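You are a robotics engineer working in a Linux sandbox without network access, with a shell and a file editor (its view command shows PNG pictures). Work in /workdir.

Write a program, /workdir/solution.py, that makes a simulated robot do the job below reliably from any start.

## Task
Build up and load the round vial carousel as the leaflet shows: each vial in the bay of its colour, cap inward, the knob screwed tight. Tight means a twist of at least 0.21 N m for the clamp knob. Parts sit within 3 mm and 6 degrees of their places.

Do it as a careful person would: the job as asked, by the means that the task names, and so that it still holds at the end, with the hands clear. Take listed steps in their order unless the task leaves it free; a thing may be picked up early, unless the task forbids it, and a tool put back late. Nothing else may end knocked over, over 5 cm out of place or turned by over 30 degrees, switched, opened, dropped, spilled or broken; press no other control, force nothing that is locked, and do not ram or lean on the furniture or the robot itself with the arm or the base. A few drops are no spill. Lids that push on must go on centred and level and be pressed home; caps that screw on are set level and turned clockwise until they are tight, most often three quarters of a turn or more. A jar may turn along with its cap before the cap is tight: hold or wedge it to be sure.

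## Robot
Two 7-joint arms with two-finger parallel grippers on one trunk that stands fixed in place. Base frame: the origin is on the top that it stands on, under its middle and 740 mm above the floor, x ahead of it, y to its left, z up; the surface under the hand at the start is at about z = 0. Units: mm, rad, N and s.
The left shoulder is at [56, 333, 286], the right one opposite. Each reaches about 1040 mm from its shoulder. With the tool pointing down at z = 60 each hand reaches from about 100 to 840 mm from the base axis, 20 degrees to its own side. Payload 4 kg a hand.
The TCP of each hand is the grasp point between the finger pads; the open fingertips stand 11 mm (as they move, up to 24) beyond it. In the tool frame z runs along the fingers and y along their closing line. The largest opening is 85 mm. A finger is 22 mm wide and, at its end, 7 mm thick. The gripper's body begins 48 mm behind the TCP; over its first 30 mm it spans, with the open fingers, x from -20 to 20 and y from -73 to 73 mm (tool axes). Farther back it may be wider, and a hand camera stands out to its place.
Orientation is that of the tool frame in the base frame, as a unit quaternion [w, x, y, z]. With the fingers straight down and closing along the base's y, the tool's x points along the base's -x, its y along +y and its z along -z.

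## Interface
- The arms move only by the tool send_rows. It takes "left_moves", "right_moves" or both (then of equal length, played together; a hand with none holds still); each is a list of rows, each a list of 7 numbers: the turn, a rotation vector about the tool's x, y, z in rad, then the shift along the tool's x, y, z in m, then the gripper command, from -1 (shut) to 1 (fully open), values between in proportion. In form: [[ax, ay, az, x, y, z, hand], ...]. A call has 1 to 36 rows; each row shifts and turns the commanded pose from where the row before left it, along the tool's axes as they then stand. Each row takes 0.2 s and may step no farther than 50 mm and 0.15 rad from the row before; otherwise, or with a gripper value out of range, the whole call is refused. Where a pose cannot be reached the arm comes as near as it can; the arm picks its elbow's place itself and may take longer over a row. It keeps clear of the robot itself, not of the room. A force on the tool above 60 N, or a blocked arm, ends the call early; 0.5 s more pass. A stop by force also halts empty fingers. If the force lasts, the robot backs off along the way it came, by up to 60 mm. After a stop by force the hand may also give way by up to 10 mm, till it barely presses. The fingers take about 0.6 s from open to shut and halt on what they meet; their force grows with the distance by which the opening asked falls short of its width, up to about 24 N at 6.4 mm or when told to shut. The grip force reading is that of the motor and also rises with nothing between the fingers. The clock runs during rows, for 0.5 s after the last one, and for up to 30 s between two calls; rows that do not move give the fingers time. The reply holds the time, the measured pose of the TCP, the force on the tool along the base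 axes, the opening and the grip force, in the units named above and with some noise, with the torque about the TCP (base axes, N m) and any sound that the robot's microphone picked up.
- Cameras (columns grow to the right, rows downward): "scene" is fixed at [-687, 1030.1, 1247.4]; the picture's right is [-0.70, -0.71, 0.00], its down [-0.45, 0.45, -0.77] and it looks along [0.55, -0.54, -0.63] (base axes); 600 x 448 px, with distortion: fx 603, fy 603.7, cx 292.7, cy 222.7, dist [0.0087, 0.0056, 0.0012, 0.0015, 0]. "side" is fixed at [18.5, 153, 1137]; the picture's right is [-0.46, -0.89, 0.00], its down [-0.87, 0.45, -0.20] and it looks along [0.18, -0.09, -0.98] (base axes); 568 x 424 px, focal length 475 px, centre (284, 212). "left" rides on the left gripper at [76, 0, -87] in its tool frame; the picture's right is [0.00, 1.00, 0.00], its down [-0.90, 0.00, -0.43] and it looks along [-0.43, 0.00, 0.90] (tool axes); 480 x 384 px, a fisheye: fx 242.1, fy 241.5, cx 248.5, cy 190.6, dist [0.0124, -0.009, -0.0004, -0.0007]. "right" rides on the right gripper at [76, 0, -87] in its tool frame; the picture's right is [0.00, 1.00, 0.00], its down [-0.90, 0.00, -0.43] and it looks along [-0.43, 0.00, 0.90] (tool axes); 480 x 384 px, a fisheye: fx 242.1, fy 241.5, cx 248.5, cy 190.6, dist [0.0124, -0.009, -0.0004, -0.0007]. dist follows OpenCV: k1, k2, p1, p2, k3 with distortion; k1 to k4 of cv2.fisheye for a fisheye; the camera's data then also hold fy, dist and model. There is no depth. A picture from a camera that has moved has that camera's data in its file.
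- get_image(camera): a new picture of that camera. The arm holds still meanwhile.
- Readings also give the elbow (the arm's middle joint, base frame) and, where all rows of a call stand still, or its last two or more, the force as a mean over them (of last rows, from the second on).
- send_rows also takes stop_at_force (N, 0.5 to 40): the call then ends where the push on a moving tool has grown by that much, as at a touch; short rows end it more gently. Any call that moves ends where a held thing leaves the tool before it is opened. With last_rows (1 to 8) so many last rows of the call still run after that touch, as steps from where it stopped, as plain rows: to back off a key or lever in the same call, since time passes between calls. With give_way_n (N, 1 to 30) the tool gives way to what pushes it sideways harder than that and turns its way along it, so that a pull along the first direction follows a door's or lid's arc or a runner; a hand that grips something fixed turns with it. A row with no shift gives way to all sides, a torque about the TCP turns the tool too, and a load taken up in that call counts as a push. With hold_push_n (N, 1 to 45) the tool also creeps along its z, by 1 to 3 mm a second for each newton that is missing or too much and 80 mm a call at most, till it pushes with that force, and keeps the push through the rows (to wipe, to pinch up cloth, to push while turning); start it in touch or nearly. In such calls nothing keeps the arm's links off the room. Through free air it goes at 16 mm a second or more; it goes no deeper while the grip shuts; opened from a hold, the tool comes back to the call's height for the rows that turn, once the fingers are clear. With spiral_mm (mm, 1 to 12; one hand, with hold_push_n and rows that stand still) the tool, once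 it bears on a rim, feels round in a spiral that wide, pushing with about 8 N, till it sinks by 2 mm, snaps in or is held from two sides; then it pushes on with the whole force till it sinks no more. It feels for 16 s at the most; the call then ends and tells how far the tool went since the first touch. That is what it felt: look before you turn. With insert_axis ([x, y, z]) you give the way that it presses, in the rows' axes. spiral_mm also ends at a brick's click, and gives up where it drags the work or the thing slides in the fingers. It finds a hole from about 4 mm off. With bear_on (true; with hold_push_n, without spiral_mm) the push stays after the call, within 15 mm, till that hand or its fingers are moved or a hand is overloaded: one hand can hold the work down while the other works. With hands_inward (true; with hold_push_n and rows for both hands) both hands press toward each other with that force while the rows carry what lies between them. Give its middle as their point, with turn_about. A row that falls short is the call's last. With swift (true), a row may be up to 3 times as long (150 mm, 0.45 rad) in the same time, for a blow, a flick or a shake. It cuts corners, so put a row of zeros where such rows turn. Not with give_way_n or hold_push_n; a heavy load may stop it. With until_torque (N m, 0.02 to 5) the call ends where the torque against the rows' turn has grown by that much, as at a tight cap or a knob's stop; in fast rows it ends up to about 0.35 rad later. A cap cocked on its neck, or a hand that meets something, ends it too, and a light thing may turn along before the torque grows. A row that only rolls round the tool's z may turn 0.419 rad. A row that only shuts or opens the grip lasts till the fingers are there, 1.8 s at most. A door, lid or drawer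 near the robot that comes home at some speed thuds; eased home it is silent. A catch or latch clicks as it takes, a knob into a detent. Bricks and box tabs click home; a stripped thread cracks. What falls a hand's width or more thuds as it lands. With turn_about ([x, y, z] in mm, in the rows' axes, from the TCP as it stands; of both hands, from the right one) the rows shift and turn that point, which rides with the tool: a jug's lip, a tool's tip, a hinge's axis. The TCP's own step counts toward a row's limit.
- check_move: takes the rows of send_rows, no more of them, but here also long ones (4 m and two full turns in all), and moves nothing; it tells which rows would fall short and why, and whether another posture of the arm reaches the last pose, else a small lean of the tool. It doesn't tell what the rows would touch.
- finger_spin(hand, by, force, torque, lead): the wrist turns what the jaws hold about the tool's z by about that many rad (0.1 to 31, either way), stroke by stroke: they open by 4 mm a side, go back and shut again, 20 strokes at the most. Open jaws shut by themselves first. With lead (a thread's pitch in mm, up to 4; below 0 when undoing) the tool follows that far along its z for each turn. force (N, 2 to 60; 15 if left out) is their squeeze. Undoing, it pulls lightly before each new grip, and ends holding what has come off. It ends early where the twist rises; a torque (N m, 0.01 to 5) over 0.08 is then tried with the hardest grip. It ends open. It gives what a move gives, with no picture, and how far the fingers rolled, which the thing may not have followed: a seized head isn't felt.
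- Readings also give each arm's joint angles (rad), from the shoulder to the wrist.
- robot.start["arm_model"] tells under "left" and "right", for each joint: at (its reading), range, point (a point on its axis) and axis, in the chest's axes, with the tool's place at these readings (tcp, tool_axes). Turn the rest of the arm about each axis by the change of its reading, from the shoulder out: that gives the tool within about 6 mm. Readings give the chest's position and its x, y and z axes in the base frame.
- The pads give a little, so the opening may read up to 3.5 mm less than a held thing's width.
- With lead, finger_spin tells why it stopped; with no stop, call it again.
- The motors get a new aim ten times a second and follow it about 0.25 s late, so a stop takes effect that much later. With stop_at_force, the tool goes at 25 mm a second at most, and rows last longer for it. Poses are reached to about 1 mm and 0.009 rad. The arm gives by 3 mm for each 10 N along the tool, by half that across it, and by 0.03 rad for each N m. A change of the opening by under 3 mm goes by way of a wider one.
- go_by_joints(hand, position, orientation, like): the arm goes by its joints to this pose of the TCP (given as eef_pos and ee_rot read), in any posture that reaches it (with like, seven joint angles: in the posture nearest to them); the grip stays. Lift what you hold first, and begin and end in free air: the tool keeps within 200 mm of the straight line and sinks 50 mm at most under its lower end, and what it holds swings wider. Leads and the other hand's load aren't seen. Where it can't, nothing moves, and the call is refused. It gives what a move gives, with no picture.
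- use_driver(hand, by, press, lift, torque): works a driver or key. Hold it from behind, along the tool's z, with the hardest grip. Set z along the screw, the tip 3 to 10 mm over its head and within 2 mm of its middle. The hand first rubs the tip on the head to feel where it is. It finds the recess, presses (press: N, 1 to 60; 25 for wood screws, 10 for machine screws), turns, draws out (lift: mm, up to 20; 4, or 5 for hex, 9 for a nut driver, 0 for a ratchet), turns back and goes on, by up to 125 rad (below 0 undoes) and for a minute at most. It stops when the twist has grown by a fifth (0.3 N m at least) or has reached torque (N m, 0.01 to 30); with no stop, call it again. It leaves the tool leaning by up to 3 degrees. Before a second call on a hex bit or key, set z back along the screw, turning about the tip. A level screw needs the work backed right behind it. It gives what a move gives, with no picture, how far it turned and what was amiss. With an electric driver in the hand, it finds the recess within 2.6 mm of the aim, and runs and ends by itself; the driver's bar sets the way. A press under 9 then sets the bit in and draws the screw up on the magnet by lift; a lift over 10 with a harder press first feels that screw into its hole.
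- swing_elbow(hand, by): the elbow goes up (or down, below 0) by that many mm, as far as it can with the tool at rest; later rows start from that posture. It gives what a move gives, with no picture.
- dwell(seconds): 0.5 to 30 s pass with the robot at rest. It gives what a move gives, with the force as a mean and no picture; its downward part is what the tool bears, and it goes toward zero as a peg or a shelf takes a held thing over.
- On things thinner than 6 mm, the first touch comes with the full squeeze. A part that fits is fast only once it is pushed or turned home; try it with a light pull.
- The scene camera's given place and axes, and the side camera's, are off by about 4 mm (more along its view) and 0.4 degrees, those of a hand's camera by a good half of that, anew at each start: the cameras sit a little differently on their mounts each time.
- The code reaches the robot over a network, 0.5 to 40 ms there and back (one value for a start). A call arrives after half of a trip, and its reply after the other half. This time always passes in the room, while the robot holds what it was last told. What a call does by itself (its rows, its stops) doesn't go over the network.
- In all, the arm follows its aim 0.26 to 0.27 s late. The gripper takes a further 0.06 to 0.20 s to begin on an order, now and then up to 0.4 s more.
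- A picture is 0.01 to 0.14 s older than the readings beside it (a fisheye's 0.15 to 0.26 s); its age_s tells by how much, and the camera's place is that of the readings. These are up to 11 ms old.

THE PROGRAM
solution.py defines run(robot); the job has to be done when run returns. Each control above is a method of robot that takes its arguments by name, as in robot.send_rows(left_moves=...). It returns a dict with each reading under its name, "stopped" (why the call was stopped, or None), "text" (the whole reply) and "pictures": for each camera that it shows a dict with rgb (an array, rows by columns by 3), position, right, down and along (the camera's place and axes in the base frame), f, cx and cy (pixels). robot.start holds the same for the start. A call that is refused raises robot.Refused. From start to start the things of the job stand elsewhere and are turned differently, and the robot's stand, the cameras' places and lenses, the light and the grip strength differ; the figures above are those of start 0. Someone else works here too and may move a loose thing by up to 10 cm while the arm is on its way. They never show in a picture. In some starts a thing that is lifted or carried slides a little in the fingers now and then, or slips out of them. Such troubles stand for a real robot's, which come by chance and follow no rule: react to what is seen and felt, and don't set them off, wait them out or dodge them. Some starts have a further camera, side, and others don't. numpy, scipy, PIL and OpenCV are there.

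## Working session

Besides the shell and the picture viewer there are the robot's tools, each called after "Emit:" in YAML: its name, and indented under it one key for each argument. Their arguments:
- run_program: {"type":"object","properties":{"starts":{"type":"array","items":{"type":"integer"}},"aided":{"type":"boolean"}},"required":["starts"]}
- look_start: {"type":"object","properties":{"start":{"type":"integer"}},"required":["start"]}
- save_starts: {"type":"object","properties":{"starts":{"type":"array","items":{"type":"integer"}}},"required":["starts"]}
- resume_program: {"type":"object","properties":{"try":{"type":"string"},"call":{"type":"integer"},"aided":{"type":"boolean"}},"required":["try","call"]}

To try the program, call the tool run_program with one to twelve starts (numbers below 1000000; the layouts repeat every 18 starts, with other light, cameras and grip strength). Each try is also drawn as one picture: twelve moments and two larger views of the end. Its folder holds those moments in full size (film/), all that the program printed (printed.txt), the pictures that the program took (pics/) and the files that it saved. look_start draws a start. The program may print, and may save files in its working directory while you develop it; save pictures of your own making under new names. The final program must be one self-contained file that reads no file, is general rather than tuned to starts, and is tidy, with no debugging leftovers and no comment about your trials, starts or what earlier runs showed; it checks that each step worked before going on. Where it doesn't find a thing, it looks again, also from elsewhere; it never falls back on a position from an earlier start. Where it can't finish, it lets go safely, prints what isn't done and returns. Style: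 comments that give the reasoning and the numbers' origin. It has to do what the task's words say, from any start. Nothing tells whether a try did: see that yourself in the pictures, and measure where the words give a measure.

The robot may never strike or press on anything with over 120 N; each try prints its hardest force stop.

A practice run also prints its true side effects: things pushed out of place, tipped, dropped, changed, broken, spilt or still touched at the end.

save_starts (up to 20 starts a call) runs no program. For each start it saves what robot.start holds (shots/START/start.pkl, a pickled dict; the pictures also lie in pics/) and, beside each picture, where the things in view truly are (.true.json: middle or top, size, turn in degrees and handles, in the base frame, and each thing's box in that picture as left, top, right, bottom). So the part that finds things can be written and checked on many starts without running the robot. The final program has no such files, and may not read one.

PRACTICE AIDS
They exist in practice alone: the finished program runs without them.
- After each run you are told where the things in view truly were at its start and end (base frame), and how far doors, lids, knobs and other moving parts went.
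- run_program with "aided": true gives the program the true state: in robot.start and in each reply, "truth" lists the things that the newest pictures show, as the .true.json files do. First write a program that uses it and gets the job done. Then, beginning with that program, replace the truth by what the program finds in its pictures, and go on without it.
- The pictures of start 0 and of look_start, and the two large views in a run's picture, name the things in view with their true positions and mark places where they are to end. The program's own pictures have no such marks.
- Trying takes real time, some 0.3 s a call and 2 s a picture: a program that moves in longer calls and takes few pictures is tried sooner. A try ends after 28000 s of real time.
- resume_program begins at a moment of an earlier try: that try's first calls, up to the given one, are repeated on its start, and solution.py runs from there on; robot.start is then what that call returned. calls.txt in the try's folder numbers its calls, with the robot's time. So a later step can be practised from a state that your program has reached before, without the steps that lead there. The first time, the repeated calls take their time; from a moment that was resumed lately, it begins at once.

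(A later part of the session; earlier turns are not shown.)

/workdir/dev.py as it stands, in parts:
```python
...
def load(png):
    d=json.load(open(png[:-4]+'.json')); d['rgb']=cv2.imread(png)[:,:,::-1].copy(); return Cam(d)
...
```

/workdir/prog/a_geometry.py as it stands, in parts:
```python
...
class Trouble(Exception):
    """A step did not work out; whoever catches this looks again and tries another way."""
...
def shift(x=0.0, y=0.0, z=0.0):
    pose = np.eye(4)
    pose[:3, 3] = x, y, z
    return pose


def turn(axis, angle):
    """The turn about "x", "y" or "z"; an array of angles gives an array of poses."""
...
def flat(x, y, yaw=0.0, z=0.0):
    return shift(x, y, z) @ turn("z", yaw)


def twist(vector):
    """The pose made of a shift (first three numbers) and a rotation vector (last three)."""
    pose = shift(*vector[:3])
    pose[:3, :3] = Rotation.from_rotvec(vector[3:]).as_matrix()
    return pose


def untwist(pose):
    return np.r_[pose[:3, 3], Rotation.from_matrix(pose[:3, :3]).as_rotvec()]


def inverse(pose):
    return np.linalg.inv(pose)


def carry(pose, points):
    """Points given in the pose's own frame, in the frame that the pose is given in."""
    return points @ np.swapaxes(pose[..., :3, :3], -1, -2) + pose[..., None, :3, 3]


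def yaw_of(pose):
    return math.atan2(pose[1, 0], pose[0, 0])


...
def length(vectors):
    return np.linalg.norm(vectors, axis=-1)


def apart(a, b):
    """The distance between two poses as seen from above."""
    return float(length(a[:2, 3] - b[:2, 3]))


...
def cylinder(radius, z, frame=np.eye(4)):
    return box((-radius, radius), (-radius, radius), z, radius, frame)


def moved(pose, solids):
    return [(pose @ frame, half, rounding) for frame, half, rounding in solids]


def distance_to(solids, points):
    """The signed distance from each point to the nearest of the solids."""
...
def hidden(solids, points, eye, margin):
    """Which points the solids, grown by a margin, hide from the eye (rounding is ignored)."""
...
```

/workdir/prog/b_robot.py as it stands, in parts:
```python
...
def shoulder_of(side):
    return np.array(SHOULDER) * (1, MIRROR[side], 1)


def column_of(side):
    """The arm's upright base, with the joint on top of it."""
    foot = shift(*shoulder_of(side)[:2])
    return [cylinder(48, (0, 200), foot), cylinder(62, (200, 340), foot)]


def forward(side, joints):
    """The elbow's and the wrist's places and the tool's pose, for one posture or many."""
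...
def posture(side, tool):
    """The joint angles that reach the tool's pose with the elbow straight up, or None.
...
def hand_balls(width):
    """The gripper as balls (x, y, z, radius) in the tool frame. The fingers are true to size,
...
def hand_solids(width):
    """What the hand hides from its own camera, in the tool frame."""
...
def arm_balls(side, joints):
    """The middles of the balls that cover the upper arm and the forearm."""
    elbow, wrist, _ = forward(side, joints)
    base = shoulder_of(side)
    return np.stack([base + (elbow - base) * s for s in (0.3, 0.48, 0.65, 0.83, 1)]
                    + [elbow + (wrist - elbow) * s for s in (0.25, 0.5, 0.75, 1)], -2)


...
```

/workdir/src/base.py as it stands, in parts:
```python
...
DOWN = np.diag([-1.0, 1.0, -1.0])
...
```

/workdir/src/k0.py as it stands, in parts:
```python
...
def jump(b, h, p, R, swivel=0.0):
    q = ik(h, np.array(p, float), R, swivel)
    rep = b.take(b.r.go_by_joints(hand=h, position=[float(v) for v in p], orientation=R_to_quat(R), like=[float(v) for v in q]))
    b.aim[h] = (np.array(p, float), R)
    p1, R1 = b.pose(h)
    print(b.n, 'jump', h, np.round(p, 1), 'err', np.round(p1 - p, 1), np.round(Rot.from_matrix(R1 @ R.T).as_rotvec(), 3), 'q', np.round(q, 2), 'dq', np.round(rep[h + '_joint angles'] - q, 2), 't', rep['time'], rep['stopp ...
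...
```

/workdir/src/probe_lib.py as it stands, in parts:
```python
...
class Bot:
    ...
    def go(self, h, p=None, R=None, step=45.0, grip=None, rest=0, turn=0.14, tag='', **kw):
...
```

```bash
cd /workdir && python3 -c "
from dev import *
for s in (0,5,12):
    p=start(s)['pictures']['left']; g=p['rgb'].max(2); v,u=np.nonzero(g>25); print(np.hypot(u-p['cx'],v-p['cy']).max(), p['cx'],p['cy'],p['f'], [k for k in p if k!='rgb'])
"
cat > prog/c_vision.py <<'EOF'
# ---------------------------------------------------------------------------------------------
# Pictures, and fitting the edges of a known shape to them
# ---------------------------------------------------------------------------------------------

# The kit's four colours as (log red/green, log blue/green), in the bays' anticlockwise order.
COLOURS = {"purple": (0.47, 0.62), "teal": (-0.82, 0.0), "pink": (0.58, 0.21), "orange": (0.67, -0.82)}


def sample(image, pixels):
    """The image's values at an array of (column, row), interpolated."""
    places = pixels.astype(np.float32).reshape(-1, pixels.shape[-2], 2)
    values = cv2.remap(image, places, None, cv2.INTER_LINEAR, borderMode=cv2.BORDER_REPLICATE)
    return values.reshape(pixels.shape[:-1] + image.shape[2:])


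class View:
    """One picture with its camera. `given` is where the robot says the camera is, `pose` is
    that corrected by the calibration, and `blocks` are the solids of the hand that carries it."""

    def __init__(self, picture, mount=np.eye(4), blocks=()):
        self.given = np.eye(4)
        self.given[:3] = np.array([picture[k] for k in ("right", "down", "along", "position")]).T
        self.pose = self.given @ mount
        self.blocks = list(blocks)
        self.focal = np.array([picture["f"], picture.get("fy", picture["f"])])
        self.middle = np.array([picture["cx"], picture["cy"]])
        self.fisheye = picture.get("model") == "fisheye"
        self.bend = picture.get("dist", (0, 0, 0, 0))
        self.image = cv2.GaussianBlur(np.asarray(picture["rgb"], np.float32), (0, 0), 0.6)
        logs = np.log(self.image + 8)  # the 8 keeps the grain in dark places small
        self.light = logs[..., 1].copy()
        self.tint = cv2.GaussianBlur(logs[..., ::2] - logs[..., 1:2], (0, 0), 0.6)

    @property
    def eye(self):
        return self.pose[:3, 3]

    def project(self, points):
        local = (points - self.eye) @ self.pose[:3, :3]
        off = length(local[..., :2]) + 1e-9
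        if self.fisheye:
            angle, terms = np.arctan2(off, local[..., 2]), self.bend[:4]
        else:  # the fixed cameras serve only for a first guess, so two terms are enough
            angle, terms = np.minimum(off / np.maximum(local[..., 2], 1), 2), self.bend[:2]
        radius = angle * np.polyval([*terms[::-1], 1], angle ** 2)
        return self.middle + self.focal * local[..., :2] * (radius / off)[..., None]

    def shows(self, pixels):
        """Which pixels lie in the picture, and in a fisheye's circle of about one radian."""
        inside = ((pixels > 3) & (pixels < np.array(self.image.shape[1::-1]) - 4)).all(-1)
        return inside & (length(pixels - self.middle) < self.focal[0]) if self.fisheye else inside

    def sees(self, points, solids=(), margin=1.0):
        flat_list = points.reshape(-1, 3)
        behind = hidden(self.blocks + list(solids), flat_list, self.eye, margin)
        return self.shows(self.project(points)) & ~behind.reshape(points.shape[:-1])

    def colour(self, name):
        """How well each pixel matches one of the kit's colours, from 0 to 1. The nearest two of
        them are 0.42 apart, and the cameras' casts move them by about 0.05."""
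        return np.clip((0.32 - length(self.tint - np.float32(COLOURS[name]))) / 0.12, 0, 1)

    def edges(self, points, tangents, reach):
        """The strongest edge within `reach` pixels across each point of an outline: where it
        is, the outline's normal in the picture, and whether there was one."""
        pixels = self.project(points)
        along = self.project(points + 0.5 * tangents) - pixels
        along /= length(along)[:, None] + 1e-9
        across = along[:, ::-1] * (-1, 1)
        steps = np.arange(-reach - 0.75, reach + 0.76, 0.25)
        line = pixels[:, None] + across[:, None] * steps[:, None]
        profile = sum(sample(self.image, line + k * along[:, None]) for k in (-1, 0, 1)) / 3
        slope = length(profile[:, 4:] - profile[:, :-4])
        top = slope.argmax(1)
        row, at = np.arange(len(top)), np.clip(top, 1, slope.shape[1] - 2)
        before, peak, after = (slope[row, at + k] for k in (-1, 0, 1))
        offset = steps[at + 2] + (before - after) / 8 / np.minimum(before - 2 * peak + after, -1e-6)
        # The grain makes slopes of up to 4 grey levels a pixel, and more in bright places.
        found = (top == at) & (peak > 4 + 0.02 * profile.mean((1, 2)))
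        return pixels + across * offset[:, None], across, found

    def edge_field(self, blur):
        """The strength and the direction of the picture's edges, as a vector of twice their
        angle: that way it does not matter which side is the brighter."""
        logs = cv2.GaussianBlur(np.log(self.image + 20), (0, 0), blur)
        slope = np.gradient(logs, axis=1) + 1j * np.gradient(logs, axis=0)
        field = (slope ** 2).sum(-1)
        strength = np.sqrt(np.abs(field)) + 1e-6
        field /= strength * (strength + 0.06 / blur)  # any clear edge counts about the same
        return np.dstack([field.real, field.imag]).astype(np.float32)


def edge(start, end, normal, other=None, smooth=False, spacing=3.0):
    """Points along an edge, as rows of (point, tangent, the two faces' normals, smooth). A smooth
    edge shows only as an outline. Corners are left out, since they blur."""
    start, end = np.array(start, float), np.array(end, float)
    size = length(end - start)
    tangent, inset = (end - start) / size, min(1.2, size / 2)
    count = max(1, round((size - 2 * inset) / spacing))
    other = normal if other is None else other
    return [np.r_[start + tangent * (inset + (size - 2 * inset) * (k + 0.5) / count),
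                  tangent, normal, other, smooth] for k in range(count)]


def marking(corners, z, spacing=3.0):
    """The outline of a patch or a hole in a face that looks up."""
    return [row for a, b in zip(corners, corners[1:] + corners[:1])
            for row in edge((*a, z), (*b, z), (0, 0, 1), spacing=spacing)]


def prism(corners, low, high, smooth=False, spacing=3.0, ends=(0, 1)):
    """The edges of an upright prism whose corners are given anticlockwise."""
    rows, ring = [], np.array(corners, float)
    sides = np.roll(ring, -1, 0) - ring
    normals = np.c_[sides[:, 1], -sides[:, 0], np.zeros(len(ring))] / length(sides)[:, None]
    for k, (a, b) in enumerate(zip(ring, ring + sides)):
        for end in ends:
            z = (low, high)[end]
            rows += edge((*a, z), (*b, z), normals[k], (0, 0, 2 * end - 1), spacing=spacing)
        rows += edge((*a, low), (*a, high), normals[k], normals[k - 1], smooth, spacing)
    return rows


def rectangle(x, y):
    return [(x[0], y[0]), (x[1], y[0]), (x[1], y[1]), (x[0], y[1])]


def circle(radius, count=24):
    return [(radius * math.cos(a), radius * math.sin(a)) for a in np.arange(count) * 2 * PI / count]


def rounded_square(half, radius):
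    return [((half - radius) * sx + radius * math.cos(a), (half - radius) * sy + radius * math.sin(a))
            for k, (sx, sy) in enumerate(((1, 1), (-1, 1), (-1, -1), (1, -1)))
            for a in (k + np.array([0, 0.5, 1])) * PI / 2]


def placed(pose, rows):
    """Rows of edge points, moved by a pose."""
    rows = np.array(rows)
    directions = [rows[:, k:k + 3] @ pose[:3, :3].T for k in (3, 6, 9)]
    return np.c_[carry(pose, rows[:, :3]), np.hstack(directions), rows[:, 12]]


def facing(rows, eye):
    """Which edge points can be seen from the eye, as far as their own faces go."""
    sight = eye - rows[:, :3]
    one, two = ((rows[:, k:k + 3] * sight).sum(1) > 0 for k in (6, 9))
    end_on = np.abs((rows[:, 3:6] * sight).sum(1)) > 0.96 * length(sight)
    return np.where(rows[:, 12] > 0, one != two, one | two) & ~end_on


def visible(rows, pose, view, solids=()):
    """Those of a shape's edge points that the view shows when the shape has this pose."""
    there = placed(pose, rows)
    return rows[facing(there, view.eye) & view.sees(there[:, :3], solids)]


def match(rows, pose, view, reach):
    """The points of a shape that have an edge of the picture nearby, with that edge."""
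    if not len(rows):
        return np.zeros((0, 3)), np.zeros((0, 2)), np.zeros((0, 2))
    there = placed(pose, rows)
    pixels, across, found = view.edges(there[:, :3], there[:, 3:6], reach)
    return rows[found, :3], pixels[found], across[found]


def misfit(matched, pose, view):
    points, pixels, across = matched
    return ((view.project(carry(pose, points)) - pixels) * across).sum(1)


def search(rows, pose, views, span, step, yaws=(0.0,)):
    """The pose, within `span` of the given one and turned by one of `yaws` about the upright,
    whose edges lie best on the views' edges; and how well, from 0 to 1."""
    ticks = np.arange(-round(span / step), round(span / step) + 1) * step
    offsets = np.array([(x, y, 0) for x in ticks for y in ticks])
    turned = [shift(*pose[:3, 3]) @ turn("z", yaw) @ shift(*-pose[:3, 3]) @ pose for yaw in yaws]
    totals, counts = np.zeros((len(yaws), len(offsets))), np.full((len(yaws), 1), 5.0)
    for view in views:
        pixel = length(pose[:3, 3] - view.eye) / view.focal[0]
        field = view.edge_field(max(0.7, 0.6 * step / pixel))
        for k, guess in enumerate(turned):
            there = placed(guess, rows)
            there = there[facing(there, view.eye) & view.sees(there[:, :3])]
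            there = there[::len(there) // 250 + 1]
            if len(there):
                along = view.project(there[:, :3] + there[:, 3:6]) - view.project(there[:, :3])
                angle = 2 * np.arctan2(along[:, 0], -along[:, 1])
                values = sample(field, view.project(there[:, :3] + offsets[:, None]))
                totals[k] += (values * np.c_[np.cos(angle), np.sin(angle)]).sum((1, 2))
                counts[k] += len(there)
    k, best = np.unravel_index((totals / counts).argmax(), totals.shape)
    return shift(*offsets[best]) @ turned[k], (totals / counts)[k, best]


ON_TABLE = (3.0, 3.0, 0, 0, 0, 0.1)  # a thing at rest can only shift sideways and turn


def refine(rows, pose, views, solids=(), slack=ON_TABLE, axes=None):
    """Fit a pose that is right to about two pixels. `slack` tells how far it may plausibly be off
    in each shift and turn, along `axes` (else the base frame's) and about the shape's origin.
    Gives the pose, the share of visible points that lie on an edge, and their number."""
    slack = np.array(slack, float)
    free = slack > 0
    frame = shift(*pose[:3, 3])
    if axes is not None:
        frame[:3, :3] = axes[:3, :3]
    rest = inverse(frame) @ pose
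    shown = [visible(rows, pose, view, solids) for view in views]

    def posed(change):
        vector = np.zeros(6)
        vector[free] = change * slack[free]
        return frame @ twist(vector) @ rest

    def misfits(change):
        guess = posed(change)
        return np.concatenate([misfit(m, guess, v) for m, v in zip(matches, views)] + [0.3 * change])

    change = np.zeros(free.sum())
    for reach in (2.0, 1.25, 1.25):
        matches = [match(r, posed(change), view, reach) for r, view in zip(shown, views)]
        change = least_squares(misfits, change, loss="cauchy", f_scale=0.4, xtol=1e-4, diff_step=None).x
    count = sum(len(r) for r in shown)
    near = (np.abs(misfits(change)[:-len(change)]) < 0.8).sum()
    return posed(change), near / max(count, 1), count


EOF
cat > prog/d_kit.py <<'EOF'
# ---------------------------------------------------------------------------------------------
# The kit
# ---------------------------------------------------------------------------------------------

# The disc's frame has its origin on the table under the post and its x along the purple bay.
DISC_TOP, POCKET_FLOOR, DISC_RADIUS = 31.1, 21.1, 145.0
DENT_AT = 106.7  # four finger dents, 50 x 26, lie between the bays
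BAYS = {name: turn("z", k * PI / 2) for k, name in enumerate(COLOURS)}


def disc_edges():
    """The strips of colour, which are flat and so look alike from all sides; and all edges."""
    strips = marking(rectangle((63, 121), (16, 28)), DISC_TOP, 4)
    strips += marking(rectangle((63, 121), (-28, -16)), DISC_TOP, 4)
    pockets = marking(rectangle((59, 121), (-12.9, 12.9)), DISC_TOP, 5)
    pockets += marking(rectangle((123.6, 136.3), (-26.3, 26.3)), DISC_TOP, 5)
    end = [(12, -13), (21.2, -9.2), (25, 0), (21.2, 9.2), (12, 13)]
    dent = placed(turn("z", PI / 4) @ shift(DENT_AT),
                  marking(end + [(-x, -y) for x, y in end], DISC_TOP, 4))
    strips = np.vstack([placed(bay, strips) for bay in BAYS.values()])
    others = [placed(bay, rows) for bay in BAYS.values() for rows in (pockets, dent)]
    return strips, np.vstack([strips, *others, marking(circle(DISC_RADIUS, 160), DISC_TOP)])


DISC_STRIPS, DISC_EDGES = disc_edges()
DISC_SOLID = cylinder(DISC_RADIUS, (0, DISC_TOP))
POST_SOLID = box((-8, 8), (-8, 8), (DISC_TOP, 79.5))


EOF
cat > prog/e_arm.py <<'EOF'
# ---------------------------------------------------------------------------------------------
# Moving an arm
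# ---------------------------------------------------------------------------------------------

def pointing(yaw, pitch=0.0):
    """A hand whose camera looks towards `yaw`, with its fingers leaning that way by `pitch`."""
    return turn("z", yaw) @ turn("y", -pitch) @ DOWN


class Arm:
    """One arm. `readings` is shared by both arms and always holds the newest reply."""

    def __init__(self, robot, side, readings):
        self.robot, self.side, self.readings = robot, side, readings
        self.aim = self.tool       # the commanded pose, which the rows count from
        self.opening = 85.0        # the commanded opening
        self.mount = np.eye(4)     # how the camera truly sits, from where it is said to sit
        self.load = None           # the part in the fingers

    def reading(self, name):
        return self.readings[f"{self.side}_{name}"]

    @property
    def tool(self):
        w, x, y, z = self.reading("ee_rot")
        pose = shift(*self.reading("eef_pos"))
        pose[:3, :3] = Rotation.from_quat([x, y, z, w]).as_matrix()
        return pose

    @property
    def joints(self):
        return np.array(self.reading("joint angles"), float)

    @property
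    def width(self):
        return float(np.clip(self.reading("width"), 0, 85))

    def call(self, name, **arguments):
        try:
            reply = getattr(self.robot, name)(**arguments)
        except self.robot.Refused as refusal:
            raise Trouble(f"{name} was refused: {refusal}") from refusal
        self.readings.update(reply)
        return reply

    def rows_to(self, start, goal, pace):
        """Rows along the straight line, `pace` mm each at most."""
        change = untwist(inverse(start) @ goal)
        count = max(1, math.ceil(length(change[:3]) / pace), math.ceil(length(change[3:]) / 0.12))
        roll = Rotation.from_rotvec(-change[3:] / count)
        step, rows = change[:3] / count / 1000, []
        for _ in range(count):
            rows.append([*(change[3:] / count).tolist(), *step.tolist(), self.opening / 42.5 - 1])
            step = roll.apply(step)
        return rows

    def still(self, count):
        return [[0.0] * 6 + [self.opening / 42.5 - 1] for _ in range(count)]

    def send(self, rows, **options):
        """Play rows, 36 to a call. Gives why they were stopped, or None."""
        for first in range(0, len(rows), 36):
            moves = {f"{self.side}_moves": rows[first:first + 36]}
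            stopped = self.call("send_rows", **moves, **options)["stopped"]
            if stopped:
                self.aim = self.tool
                return stopped
        return None

    def slide(self, *goals, pace=25.0, rest=0, **options):
        """Move in straight lines through the goals. Gives why it was stopped, or None."""
        rows = []
        for goal in goals:
            rows += self.rows_to(self.aim, goal, pace)
            self.aim = goal
        return self.send(rows + self.still(rest), **options)

    def settle(self, goal, within):
        """A move ends up to 3 mm off, and the readings show it; small steps take most of it up."""
        for _ in range(3):
            error = goal @ inverse(self.tool)
            off = goal[:3, 3] - self.tool[:3, 3]
            if length(off[:2]) < within and abs(yaw_of(error)) < 0.007:
                return
            aim = turn("z", 0.7 * yaw_of(error)) @ self.aim
            aim[:3, 3] = self.aim[:3, 3] + 0.8 * off
            self.slide(aim)

    def set_opening(self, opening):
        """The second row lets the fingers arrive even when the gripper is slow to begin."""
        self.opening = float(np.clip(opening, 0, 85))
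        self.send(self.still(3))

    def reaches(self, *goals):
        """Whether the robot, which also keeps clear of itself, can slide through the goals."""
        rows = [row for a, b in zip((self.aim, *goals), goals) for row in self.rows_to(a, b, 30)]
        return "fall short" not in self.call("check_move", **{f"{self.side}_moves": rows})["text"]

    def look(self):
        """A picture from the hand. Every move ends with half a second of rest, which is more
        than the picture's age."""
        picture = self.call("get_image", camera=self.side)["pictures"][self.side]
        return View(picture, self.mount, moved(self.tool, hand_solids(self.width)))

    def solids(self):
        """This arm as an obstacle for the other one."""
        balls = hand_balls(self.width)
        balls = balls[balls[:, 3] > 10]
        places = np.r_[carry(self.tool, balls[:, :3]), arm_balls(self.side, self.joints)]
        radii = np.r_[balls[:, 3] + 8, np.full(len(places) - len(balls), ARM_RADIUS)]
        return column_of(self.side) + [cylinder(r, (-r, r), shift(*p)) for p, r in zip(places, radii)]

    def clearance(self, postures, solids, width, extra=np.zeros((0, 4)), spare=0.0):
        """The least distance from the solids in each posture. `extra` are more balls in the tool
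        frame, and `spare` is added to the size of the fingers and of those."""
        postures = np.atleast_2d(postures)
        balls = np.r_[hand_balls(width), extra]
        radii = balls[:, 3] + np.where(balls[:, 3] < 10, spare, spare / 3)
        places = carry(forward(self.side, postures)[2], balls[:, :3])
        hand = distance_to(solids + column_of(self.side), places) - radii
        links = distance_to(solids, arm_balls(self.side, postures)) - ARM_RADIUS
        return np.minimum(hand.min(-1), links.min(-1))

    def route(self, goal, solids):
        """Postures that lead clear of the solids to the goal posture, or None.

        The arm goes straight in its joints' space. If that is blocked it rises at one end or
        both, and then also goes by way of a place at a comfortable reach.
        """
        start = self.joints
        extra = np.zeros((0, 4)) if self.load is None else self.load.balls(inverse(self.tool))

        def room(postures):
            return self.clearance(postures, solids, self.width, extra, spare=15.0)

        # The arm may start or end nearer to something than the spare; it then gets no nearer.
        least = min(0.0, room(np.array([start, goal])).min() - 2.0)

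        def free(a, b):
            return room(np.linspace(a, b, 2 + int(np.abs(b - a).max() / 0.05))).min() >= least

        def variants(joints):
            tool = forward(self.side, joints)[2]
            out = tool[:3, 3] - shoulder_of(self.side)
            heading = math.atan2(out[1], out[0])
            easy = shift(*shoulder_of(self.side)[:2]) @ flat(0, 0, heading) @ shift(330)
            poses = [shift(z=rise) @ tool for rise in (60, 130)]
            poses += [shift(*easy[:2, 3], z) @ pointing(yaw_of(tool @ DOWN)) for z in (170, 280)]
            return [joints] + [q for q in (posture(self.side, p) for p in poses) if q is not None]

        firsts = [q for q in variants(start) if free(start, q)]
        lasts = [q for q in variants(goal) if free(q, goal)]
        ways = [[start, a, b, goal] for a in firsts for b in lasts]
        for way in sorted(ways, key=lambda way: length(np.diff(way, axis=0)).sum()):
            if free(way[1], way[2]):
                return [b for a, b in zip(way, way[1:]) if a is not b]
        return None

    def swing(self, goal):
        """Go straight in the joints' space. The robot keeps to a corridor round the tool's straight
        line, so a wide swing is made in halves, each of which it takes as planned."""
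        tools = forward(self.side, np.linspace(self.joints, goal, 9))[2]
        path = tools[:, :3, 3]
        if (length(path - np.linspace(path[0], path[-1], 9)).max() > 120
                or path[:, 2].min() < min(path[0, 2], path[-1, 2]) - 30):
            self.swing((self.joints + goal) / 2)
            self.swing(goal)
            return
        x, y, z, w = Rotation.from_matrix(tools[-1, :3, :3]).as_quat().tolist()
        stopped = self.call("go_by_joints", hand=self.side, position=path[-1].tolist(),
                            orientation=[w, x, y, z], like=goal.tolist())["stopped"]
        self.aim = tools[-1]
        if stopped or length(self.tool[:3, 3] - path[-1]) > 10:
            self.aim = self.tool
            raise Trouble(f"the {self.side} arm did not arrive: {stopped}")


EOF
cat > prog/f_table.py <<'EOF'
# ---------------------------------------------------------------------------------------------
# What stands on the table
# ---------------------------------------------------------------------------------------------

class Plan:
    """A level grid over part of the table, for looking at pictures from straight above."""

    def __init__(self, x, y, step):
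        self.corner, self.step = np.array([x[0], y[0]], float), step
        self.xy = np.stack(np.meshgrid(np.arange(*x, step), np.arange(*y, step), indexing="ij"), -1)

    def at(self, z):
        return np.dstack([self.xy, np.full(self.xy.shape[:2], z)])

    def place(self, index):
        return self.corner + self.step * np.array(np.unravel_index(index, self.xy.shape[:2]))


def guess_disc(views):
    """The disc's rough pose from its four patches of colour, or None.

    Each bay is 60 mm square, 91 mm from the middle and about 80 % colour. The vials and the
    leaflet's drawings have the same colours but are much smaller.
    """
    plan = Plan((0, 750), (-700, 900), 3.0)
    points, patches = plan.at(DISC_TOP), []
    for name in COLOURS:
        seen = [sample(v.colour(name), v.project(points)) * v.shows(v.project(points)) for v in views]
        patches.append(cv2.blur(np.max(seen, 0).astype(np.float32), (19, 19)))
    best, pose = 1.0, None  # more than one whole bay has to be seen
    for yaw in np.arange(0, 2 * PI, PI / 45):
        offsets = [91 / plan.step * (turn("z", yaw) @ bay)[:2, 0] for bay in BAYS.values()]
        score = sum(cv2.warpAffine(patch, np.float32([[1, 0, -y], [0, 1, -x]]), patch.shape[::-1])
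                    for patch, (x, y) in zip(patches, offsets))
        if score.max() > best:
            best, pose = score.max(), flat(*plan.place(score.argmax()), yaw)
    return pose


def calibrate(views, disc):
    """How a hand's camera truly sits, and where that arm then finds the disc.

    A wrong mount shifts the disc differently in each view as the hand turns, so views from
    several sides tell the two apart. The mount is known to about 2.5 mm and 0.005 rad.
    """
    found = []
    for view in views:
        pose, _ = search(DISC_EDGES, disc, [view], 14, 1.5, np.arange(-3, 4) * 0.012)
        pose, share, count = refine(DISC_STRIPS, pose, [view], slack=(3, 3, 3, 0, 0, 0.1))
        if share > 0.6 and count > 60:
            found.append((view, visible(DISC_STRIPS, pose, view), pose))
    if len(found) < 2:
        raise Trouble("the disc is in too few pictures")
    matches = [match(rows, pose, view, 1.25) for view, rows, pose in found]
    scale = np.array([2.5, 2.5, 2.5, 0.005, 0.005, 0.005, 3.0, 3.0, 0.02])

    def unpack(change):
        values = change * scale
        return twist(values[:6]), shift(*values[6:8]) @ disc @ turn("z", values[8])

    def misfits(change):
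        mount, pose = unpack(change)
        for view in views:
            view.pose = view.given @ mount
        return np.concatenate([misfit(m, pose, view) for m, (view, _, _) in zip(matches, found)]
                              + [0.8 * change[:6], 0.1 * change[6:]])

    change = least_squares(misfits, np.zeros(9), loss="soft_l1", f_scale=0.3).x
    misfits(change)
    matches = [match(rows, unpack(change)[1], view, 1.25) for view, rows, _ in found]
    change = least_squares(misfits, change, loss="cauchy", f_scale=0.4).x
    misfits(change)
    return unpack(change)


EOF
cat > t_disc.py <<'EOF'
import glob,pickle,time
exec(''.join(open(f).read() for f in sorted(glob.glob('prog/[a-f]_*.py'))))
for s in range(18):
    st=pickle.load(open(f'shots/{s}/start.pkl','rb')); t=time.time()
    V={k:View(p) for k,p in st['pictures'].items()}
    d=guess_disc(list(V.values())); d2=guess_disc([v for k,v in V.items() if k!='side'])
    print(s,np.round([*d[:2,3],yaw_of(d)],2),None if d2 is None else np.round([*d2[:2,3],yaw_of(d2)],2),round(time.time()-t,1))
EOF
python3 t_disc.py
```

```text
272.0257524573731 248.5 190.6 242.1 ['position', 'right', 'down', 'along', 'f', 'cx', 'cy', 'fy', 'dist', 'model', 'age_s']
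272.0257524573731 248.5 190.6 242.1 ['position', 'right', 'down', 'along', 'f', 'cx', 'cy', 'fy', 'dist', 'model', 'age_s']
272.29544616096683 248.5 190.6 242.1 ['position', 'right', 'down', 'along', 'f', 'cx', 'cy', 'fy', 'dist', 'model', 'age_s']
0 [351.  62.   0.] [354.  62.   0.] 1.3
1 [351.  62.   0.] [351.  62.   0.] 1.0
2 [354. 161.   0.] [354. 161.   0.] 1.0
3 [351. 110.   0.] [351. 113.   0.] 1.0
4 [348.  65.   0.] [348.  65.   0.] 1.0
5 [351.  65.   0.] [354.  65.   0.] 1.0
6 [351.  59.   0.] [348.  59.   0.] 1.0
7 [351. 164.   0.] [351. 161.   0.] 1.0
8 [354.  65.   0.] [354.  65.   0.] 1.1
9 [351.  59.   0.] [351.  59.   0.] 1.1
10 [354. 161.   0.] [354. 164.   0.] 1.0
11 [351. 260.   0.] [351. 260.   0.] 1.0
12 [351. 464.   0.] [351. 464.   0.] 0.9
13 [354.  59.   0.] [351.  62.   0.] 0.9
14 [351.  62.   0.] [351.  62.   0.] 0.9
15 [351. 164.   0.] [351. 164.   0.] 0.9
16 [351.  65.   0.] [351.  62.   0.] 0.9
17 [354.  65.   0.] [354.  62.   0.] 0.9
```

```bash
cd /workdir; ls; ls prog runs shots | head -80; cat prog/a_geometry.py prog/b_robot.py
```

```text
cal0.py
cal1.py
cal2.py
dev.py
meas.py
pics
prog
runs
shots
solution.py
src
start0
t_disc.py
t_ik.py
tmp
truth.py
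prog:
a_geometry.py
b_robot.py
c_vision.py
d_kit.py
e_arm.py
f_table.py

runs:
002_start0
003_start0
004_start0
005_start0
006_start0
007_start0
008_start0
009_start0
010_start0
011_start0
012_start0
013_start0

shots:
0
1
10
11
12
13
14
15
16
17
2
3
4
5
6
7
8
9
"""Build up and load the round vial carousel, in the leaflet's order.

Eight fins, four end stops, four vials, the collar, the spider and the knob go onto the disc.
Everything is found with the hand cameras, which are first calibrated on the disc's markings.
Each move is checked against a model of the table top before it is made, each part is felt
into its seat, and each result is looked at before the next step.

Lengths are in mm, angles in rad, and poses are 4 x 4 matrices in the base frame. The sizes of
the kit, the gripper and the furniture were measured in calibrated pictures and by touch.
"""
import math
from itertools import product

import cv2
import numpy as np
from scipy.optimize import least_squares, linear_sum_assignment
from scipy.spatial.transform import Rotation

PI = math.pi


class Trouble(Exception):
    """A step did not work out; whoever catches this looks again and tries another way."""


# ---------------------------------------------------------------------------------------------
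# Poses and solids
# ---------------------------------------------------------------------------------------------

def shift(x=0.0, y=0.0, z=0.0):
    pose = np.eye(4)
    pose[:3, 3] = x, y, z
    return pose


def turn(axis, angle):
    """The turn about "x", "y" or "z"; an array of angles gives an array of poses."""
    i, j = {"x": (1, 2), "y": (2, 0), "z": (0, 1)}[axis]
    pose = np.zeros(np.shape(angle) + (4, 4)) + np.eye(4)
    pose[..., i, i] = pose[..., j, j] = np.cos(angle)
    pose[..., j, i] = np.sin(angle)
    pose[..., i, j] = -np.sin(angle)
    return pose


def flat(x, y, yaw=0.0, z=0.0):
    return shift(x, y, z) @ turn("z", yaw)


def twist(vector):
    """The pose made of a shift (first three numbers) and a rotation vector (last three)."""
    pose = shift(*vector[:3])
    pose[:3, :3] = Rotation.from_rotvec(vector[3:]).as_matrix()
    return pose


def untwist(pose):
    return np.r_[pose[:3, 3], Rotation.from_matrix(pose[:3, :3]).as_rotvec()]


def inverse(pose):
    return np.linalg.inv(pose)


def carry(pose, points):
    """Points given in the pose's own frame, in the frame that the pose is given in."""
    return points @ np.swapaxes(pose[..., :3, :3], -1, -2) + pose[..., None, :3, 3]


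def yaw_of(pose):
    return math.atan2(pose[1, 0], pose[0, 0])


def wrap(angle):
    return (angle + PI) % (2 * PI) - PI


def length(vectors):
    return np.linalg.norm(vectors, axis=-1)


def apart(a, b):
    """The distance between two poses as seen from above."""
    return float(length(a[:2, 3] - b[:2, 3]))


def box(x, y, z, rounding=0.0, frame=np.eye(4)):
    """A solid between the given (low, high) bounds. Rounding its upright edges by half its
    width makes it a cylinder."""
    low, high = np.array([x, y, z], float).T
    return frame @ shift(*(low + high) / 2), (high - low) / 2, rounding


def cylinder(radius, z, frame=np.eye(4)):
    return box((-radius, radius), (-radius, radius), z, radius, frame)


def moved(pose, solids):
    return [(pose @ frame, half, rounding) for frame, half, rounding in solids]


def distance_to(solids, points):
    """The signed distance from each point to the nearest of the solids."""
    frames, halves, roundings = (np.array(column) for column in zip(*solids))
    local = np.abs(carry(inverse(frames), points.reshape(-1, 3))) - halves[:, None]
    plan = local[..., :2] + roundings[:, None, None]
    side = length(np.maximum(plan, 0)) + np.minimum(plan.max(-1), 0) - roundings[:, None]
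    both = np.stack([side, local[..., 2]], -1)
    signed = length(np.maximum(both, 0)) + np.minimum(both.max(-1), 0)
    return signed.min(0).reshape(points.shape[:-1])


def hidden(solids, points, eye, margin):
    """Which points the solids, grown by a margin, hide from the eye (rounding is ignored)."""
    if not solids or not len(points):
        return np.zeros(len(points), bool)
    frames, halves, _ = (np.array(column) for column in zip(*solids))
    back = inverse(frames)
    start, end = carry(back, eye[None]), carry(back, points)
    halves = halves[:, None] + margin
    way = np.where(np.abs(end - start) < 1e-9, 1e-9, end - start)
    one, two = (-halves - start) / way, (halves - start) / way
    enter, leave = np.minimum(one, two).max(-1), np.maximum(one, two).min(-1)
    # What is met only in the last few mm is what the point itself rests on or in.
    return ((enter < leave) & (leave > 0) & (enter < 1 - 4 / length(way))).any(0)


# ---------------------------------------------------------------------------------------------
# The robot's shape
# ---------------------------------------------------------------------------------------------

DOWN = np.diag([-1.0, 1.0, -1.0, 1.0])    # fingers down, closing along y, camera towards -x
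CAMERA_AT = np.array([76.0, 0.0, -87.0])  # the hand camera's place in the tool frame

# From robot.start["arm_model"]: the shoulder's place, the links' lengths (the last one from the
# wrist to the TCP), the two small sideways steps in the links, and the joints' ranges, here less
# a reserve of 0.05 rad or more. The right arm mirrors the left, and some joints count backwards.
SHOULDER = (60.0, 330.0, 285.8)
UPPER_ARM, FOREARM, HAND = 420.7, 314.4, 309.3
SHOULDER_STEP, ELBOW_STEP = 11.8, -12.8
JOINT_RANGE = np.array([2.9, 2.1, 2.9, 2.48, 2.9, 1.95, 2.95])
MIRROR = {"left": 1.0, "right": -1.0}
JOINT_SIGN = {"left": np.array([-1, 1, 1, 1, 1, 1, 1]), "right": np.array([1, 1, -1, 1, -1, 1, -1])}

# The mast between the arms: its foot, its bracket and its pole.
MAST = [cylinder(47, (0, 95)), box((-112, 76), (-29, 29), (92, 114)), cylinder(20, (95, 1200))]


def shoulder_of(side):
    return np.array(SHOULDER) * (1, MIRROR[side], 1)


def column_of(side):
    """The arm's upright base, with the joint on top of it."""
    foot = shift(*shoulder_of(side)[:2])
    return [cylinder(48, (0, 200), foot), cylinder(62, (200, 340), foot)]


def forward(side, joints):
    """The elbow's and the wrist's places and the tool's pose, for one posture or many."""
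    q = np.moveaxis(np.asarray(joints, float) * JOINT_SIGN[side], -1, 0)
    link = shift(*shoulder_of(side)) @ turn("z", q[0]) @ turn("y", q[1])
    link = link @ shift(y=SHOULDER_STEP * MIRROR[side]) @ turn("z", q[2])
    elbow = link @ shift(0, ELBOW_STEP * MIRROR[side], UPPER_ARM)
    wrist = elbow @ turn("y", q[3]) @ shift(z=FOREARM)
    tool = wrist @ turn("z", q[4]) @ turn("y", q[5]) @ turn("z", q[6] - PI) @ shift(z=HAND)
    return elbow[..., :3, 3], wrist[..., :3, 3], tool


def posture(side, tool):
    """The joint angles that reach the tool's pose with the elbow straight up, or None.

    With the elbow up the whole arm stays over the line from its base to its wrist, where there
    is no furniture. The links' small steps are taken up by solving again for what was missed.
    """
    aim = tool[:3, 3] - HAND * tool[:3, 2] - shoulder_of(side)
    way = aim.copy()
    for _ in range(3):
        bend = (way @ way - UPPER_ARM ** 2 - FOREARM ** 2) / (2 * UPPER_ARM * FOREARM)
        if abs(bend) > 0.95:  # keep off the stretched arm, where small moves need large ones
            return None
        elbow = math.acos(bend)
        lean = (math.atan2(length(way[:2]), way[2])
                - math.atan2(FOREARM * math.sin(elbow), UPPER_ARM + FOREARM * bend))
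        heading = math.atan2(way[1], way[0])
        rest = (turn("z", heading) @ turn("y", lean + elbow)).T @ tool
        swing, tilt = math.atan2(rest[1, 2], rest[0, 2]), math.acos(min(1.0, rest[2, 2]))
        if abs(swing) > PI / 2:
            swing, tilt = wrap(swing + PI), -tilt
        rest = (turn("z", swing) @ turn("y", tilt)).T @ rest
        joints = np.array([heading, lean, 0, elbow, swing, tilt, wrap(yaw_of(rest) + PI)])
        joints *= JOINT_SIGN[side]
        way += aim + shoulder_of(side) - forward(side, joints)[1]
    return joints if (np.abs(joints) < JOINT_RANGE).all() else None


def fingertip(width):
    """How far the fingertips stand beyond the TCP: they swing on 57 mm links, 24 mm beyond it
    when shut and 11 mm when open."""
    return math.sqrt(57.15 ** 2 - (width / 2 - 5.7) ** 2) - 32.85


def hand_balls(width):
    """The gripper as balls (x, y, z, radius) in the tool frame. The fingers are true to size,
    since they work close to things; the rest has 3 to 8 mm to spare."""
    y, tip = width / 2, fingertip(width)
    link = 54 + width / 8
    half = [(x, y + 3.5, tip - 3, 3.3) for x in (-8, 0, 8)]
    half += [(x, y + 6.2, tip - up, 6.2) for x in (-5, 5) for up in (12, 22, 32)]
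    half += [(0, y + 13, tip - 46, 15), (0, (y + 13 + link) / 2, tip / 2 - 56, 20),
             (0, link, -67, 18), (0, link, -67 - width / 4, 18), (0, 18, -74, 28),
             (58, 30, -162, 33)]
    middle = [(0, 0, z, 44) for z in (-120, -155, -190, -225, -260)]
    middle += [(-43, 0, -93, 24), (-43, 0, -113, 24), (82, 0, -98, 27), (52, 0, -117, 15)]
    return np.array(half + [(x, -y, z, r) for x, y, z, r in half] + middle, float)


def hand_solids(width):
    """What the hand hides from its own camera, in the tool frame."""
    y, tip = width / 2, fingertip(width)
    solids = [box((-20, 20), (-75, 75), (-100, -46))]
    for sign in (1, -1):
        solids += [box((-11, 11), sorted((sign * y, sign * (y + 13))), (tip - 42, tip)),
                   box((-17, 17), sorted((sign * y, sign * (y + 45))), (-50, tip - 40))]
    return solids


def arm_balls(side, joints):
    """The middles of the balls that cover the upper arm and the forearm."""
    elbow, wrist, _ = forward(side, joints)
    base = shoulder_of(side)
    return np.stack([base + (elbow - base) * s for s in (0.3, 0.48, 0.65, 0.83, 1)]
                    + [elbow + (wrist - elbow) * s for s in (0.25, 0.5, 0.75, 1)], -2)


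ARM_RADIUS = 66.0  # the links are 46 to 55 mm in radius; the rest is a reserve for the elbow's drift
```

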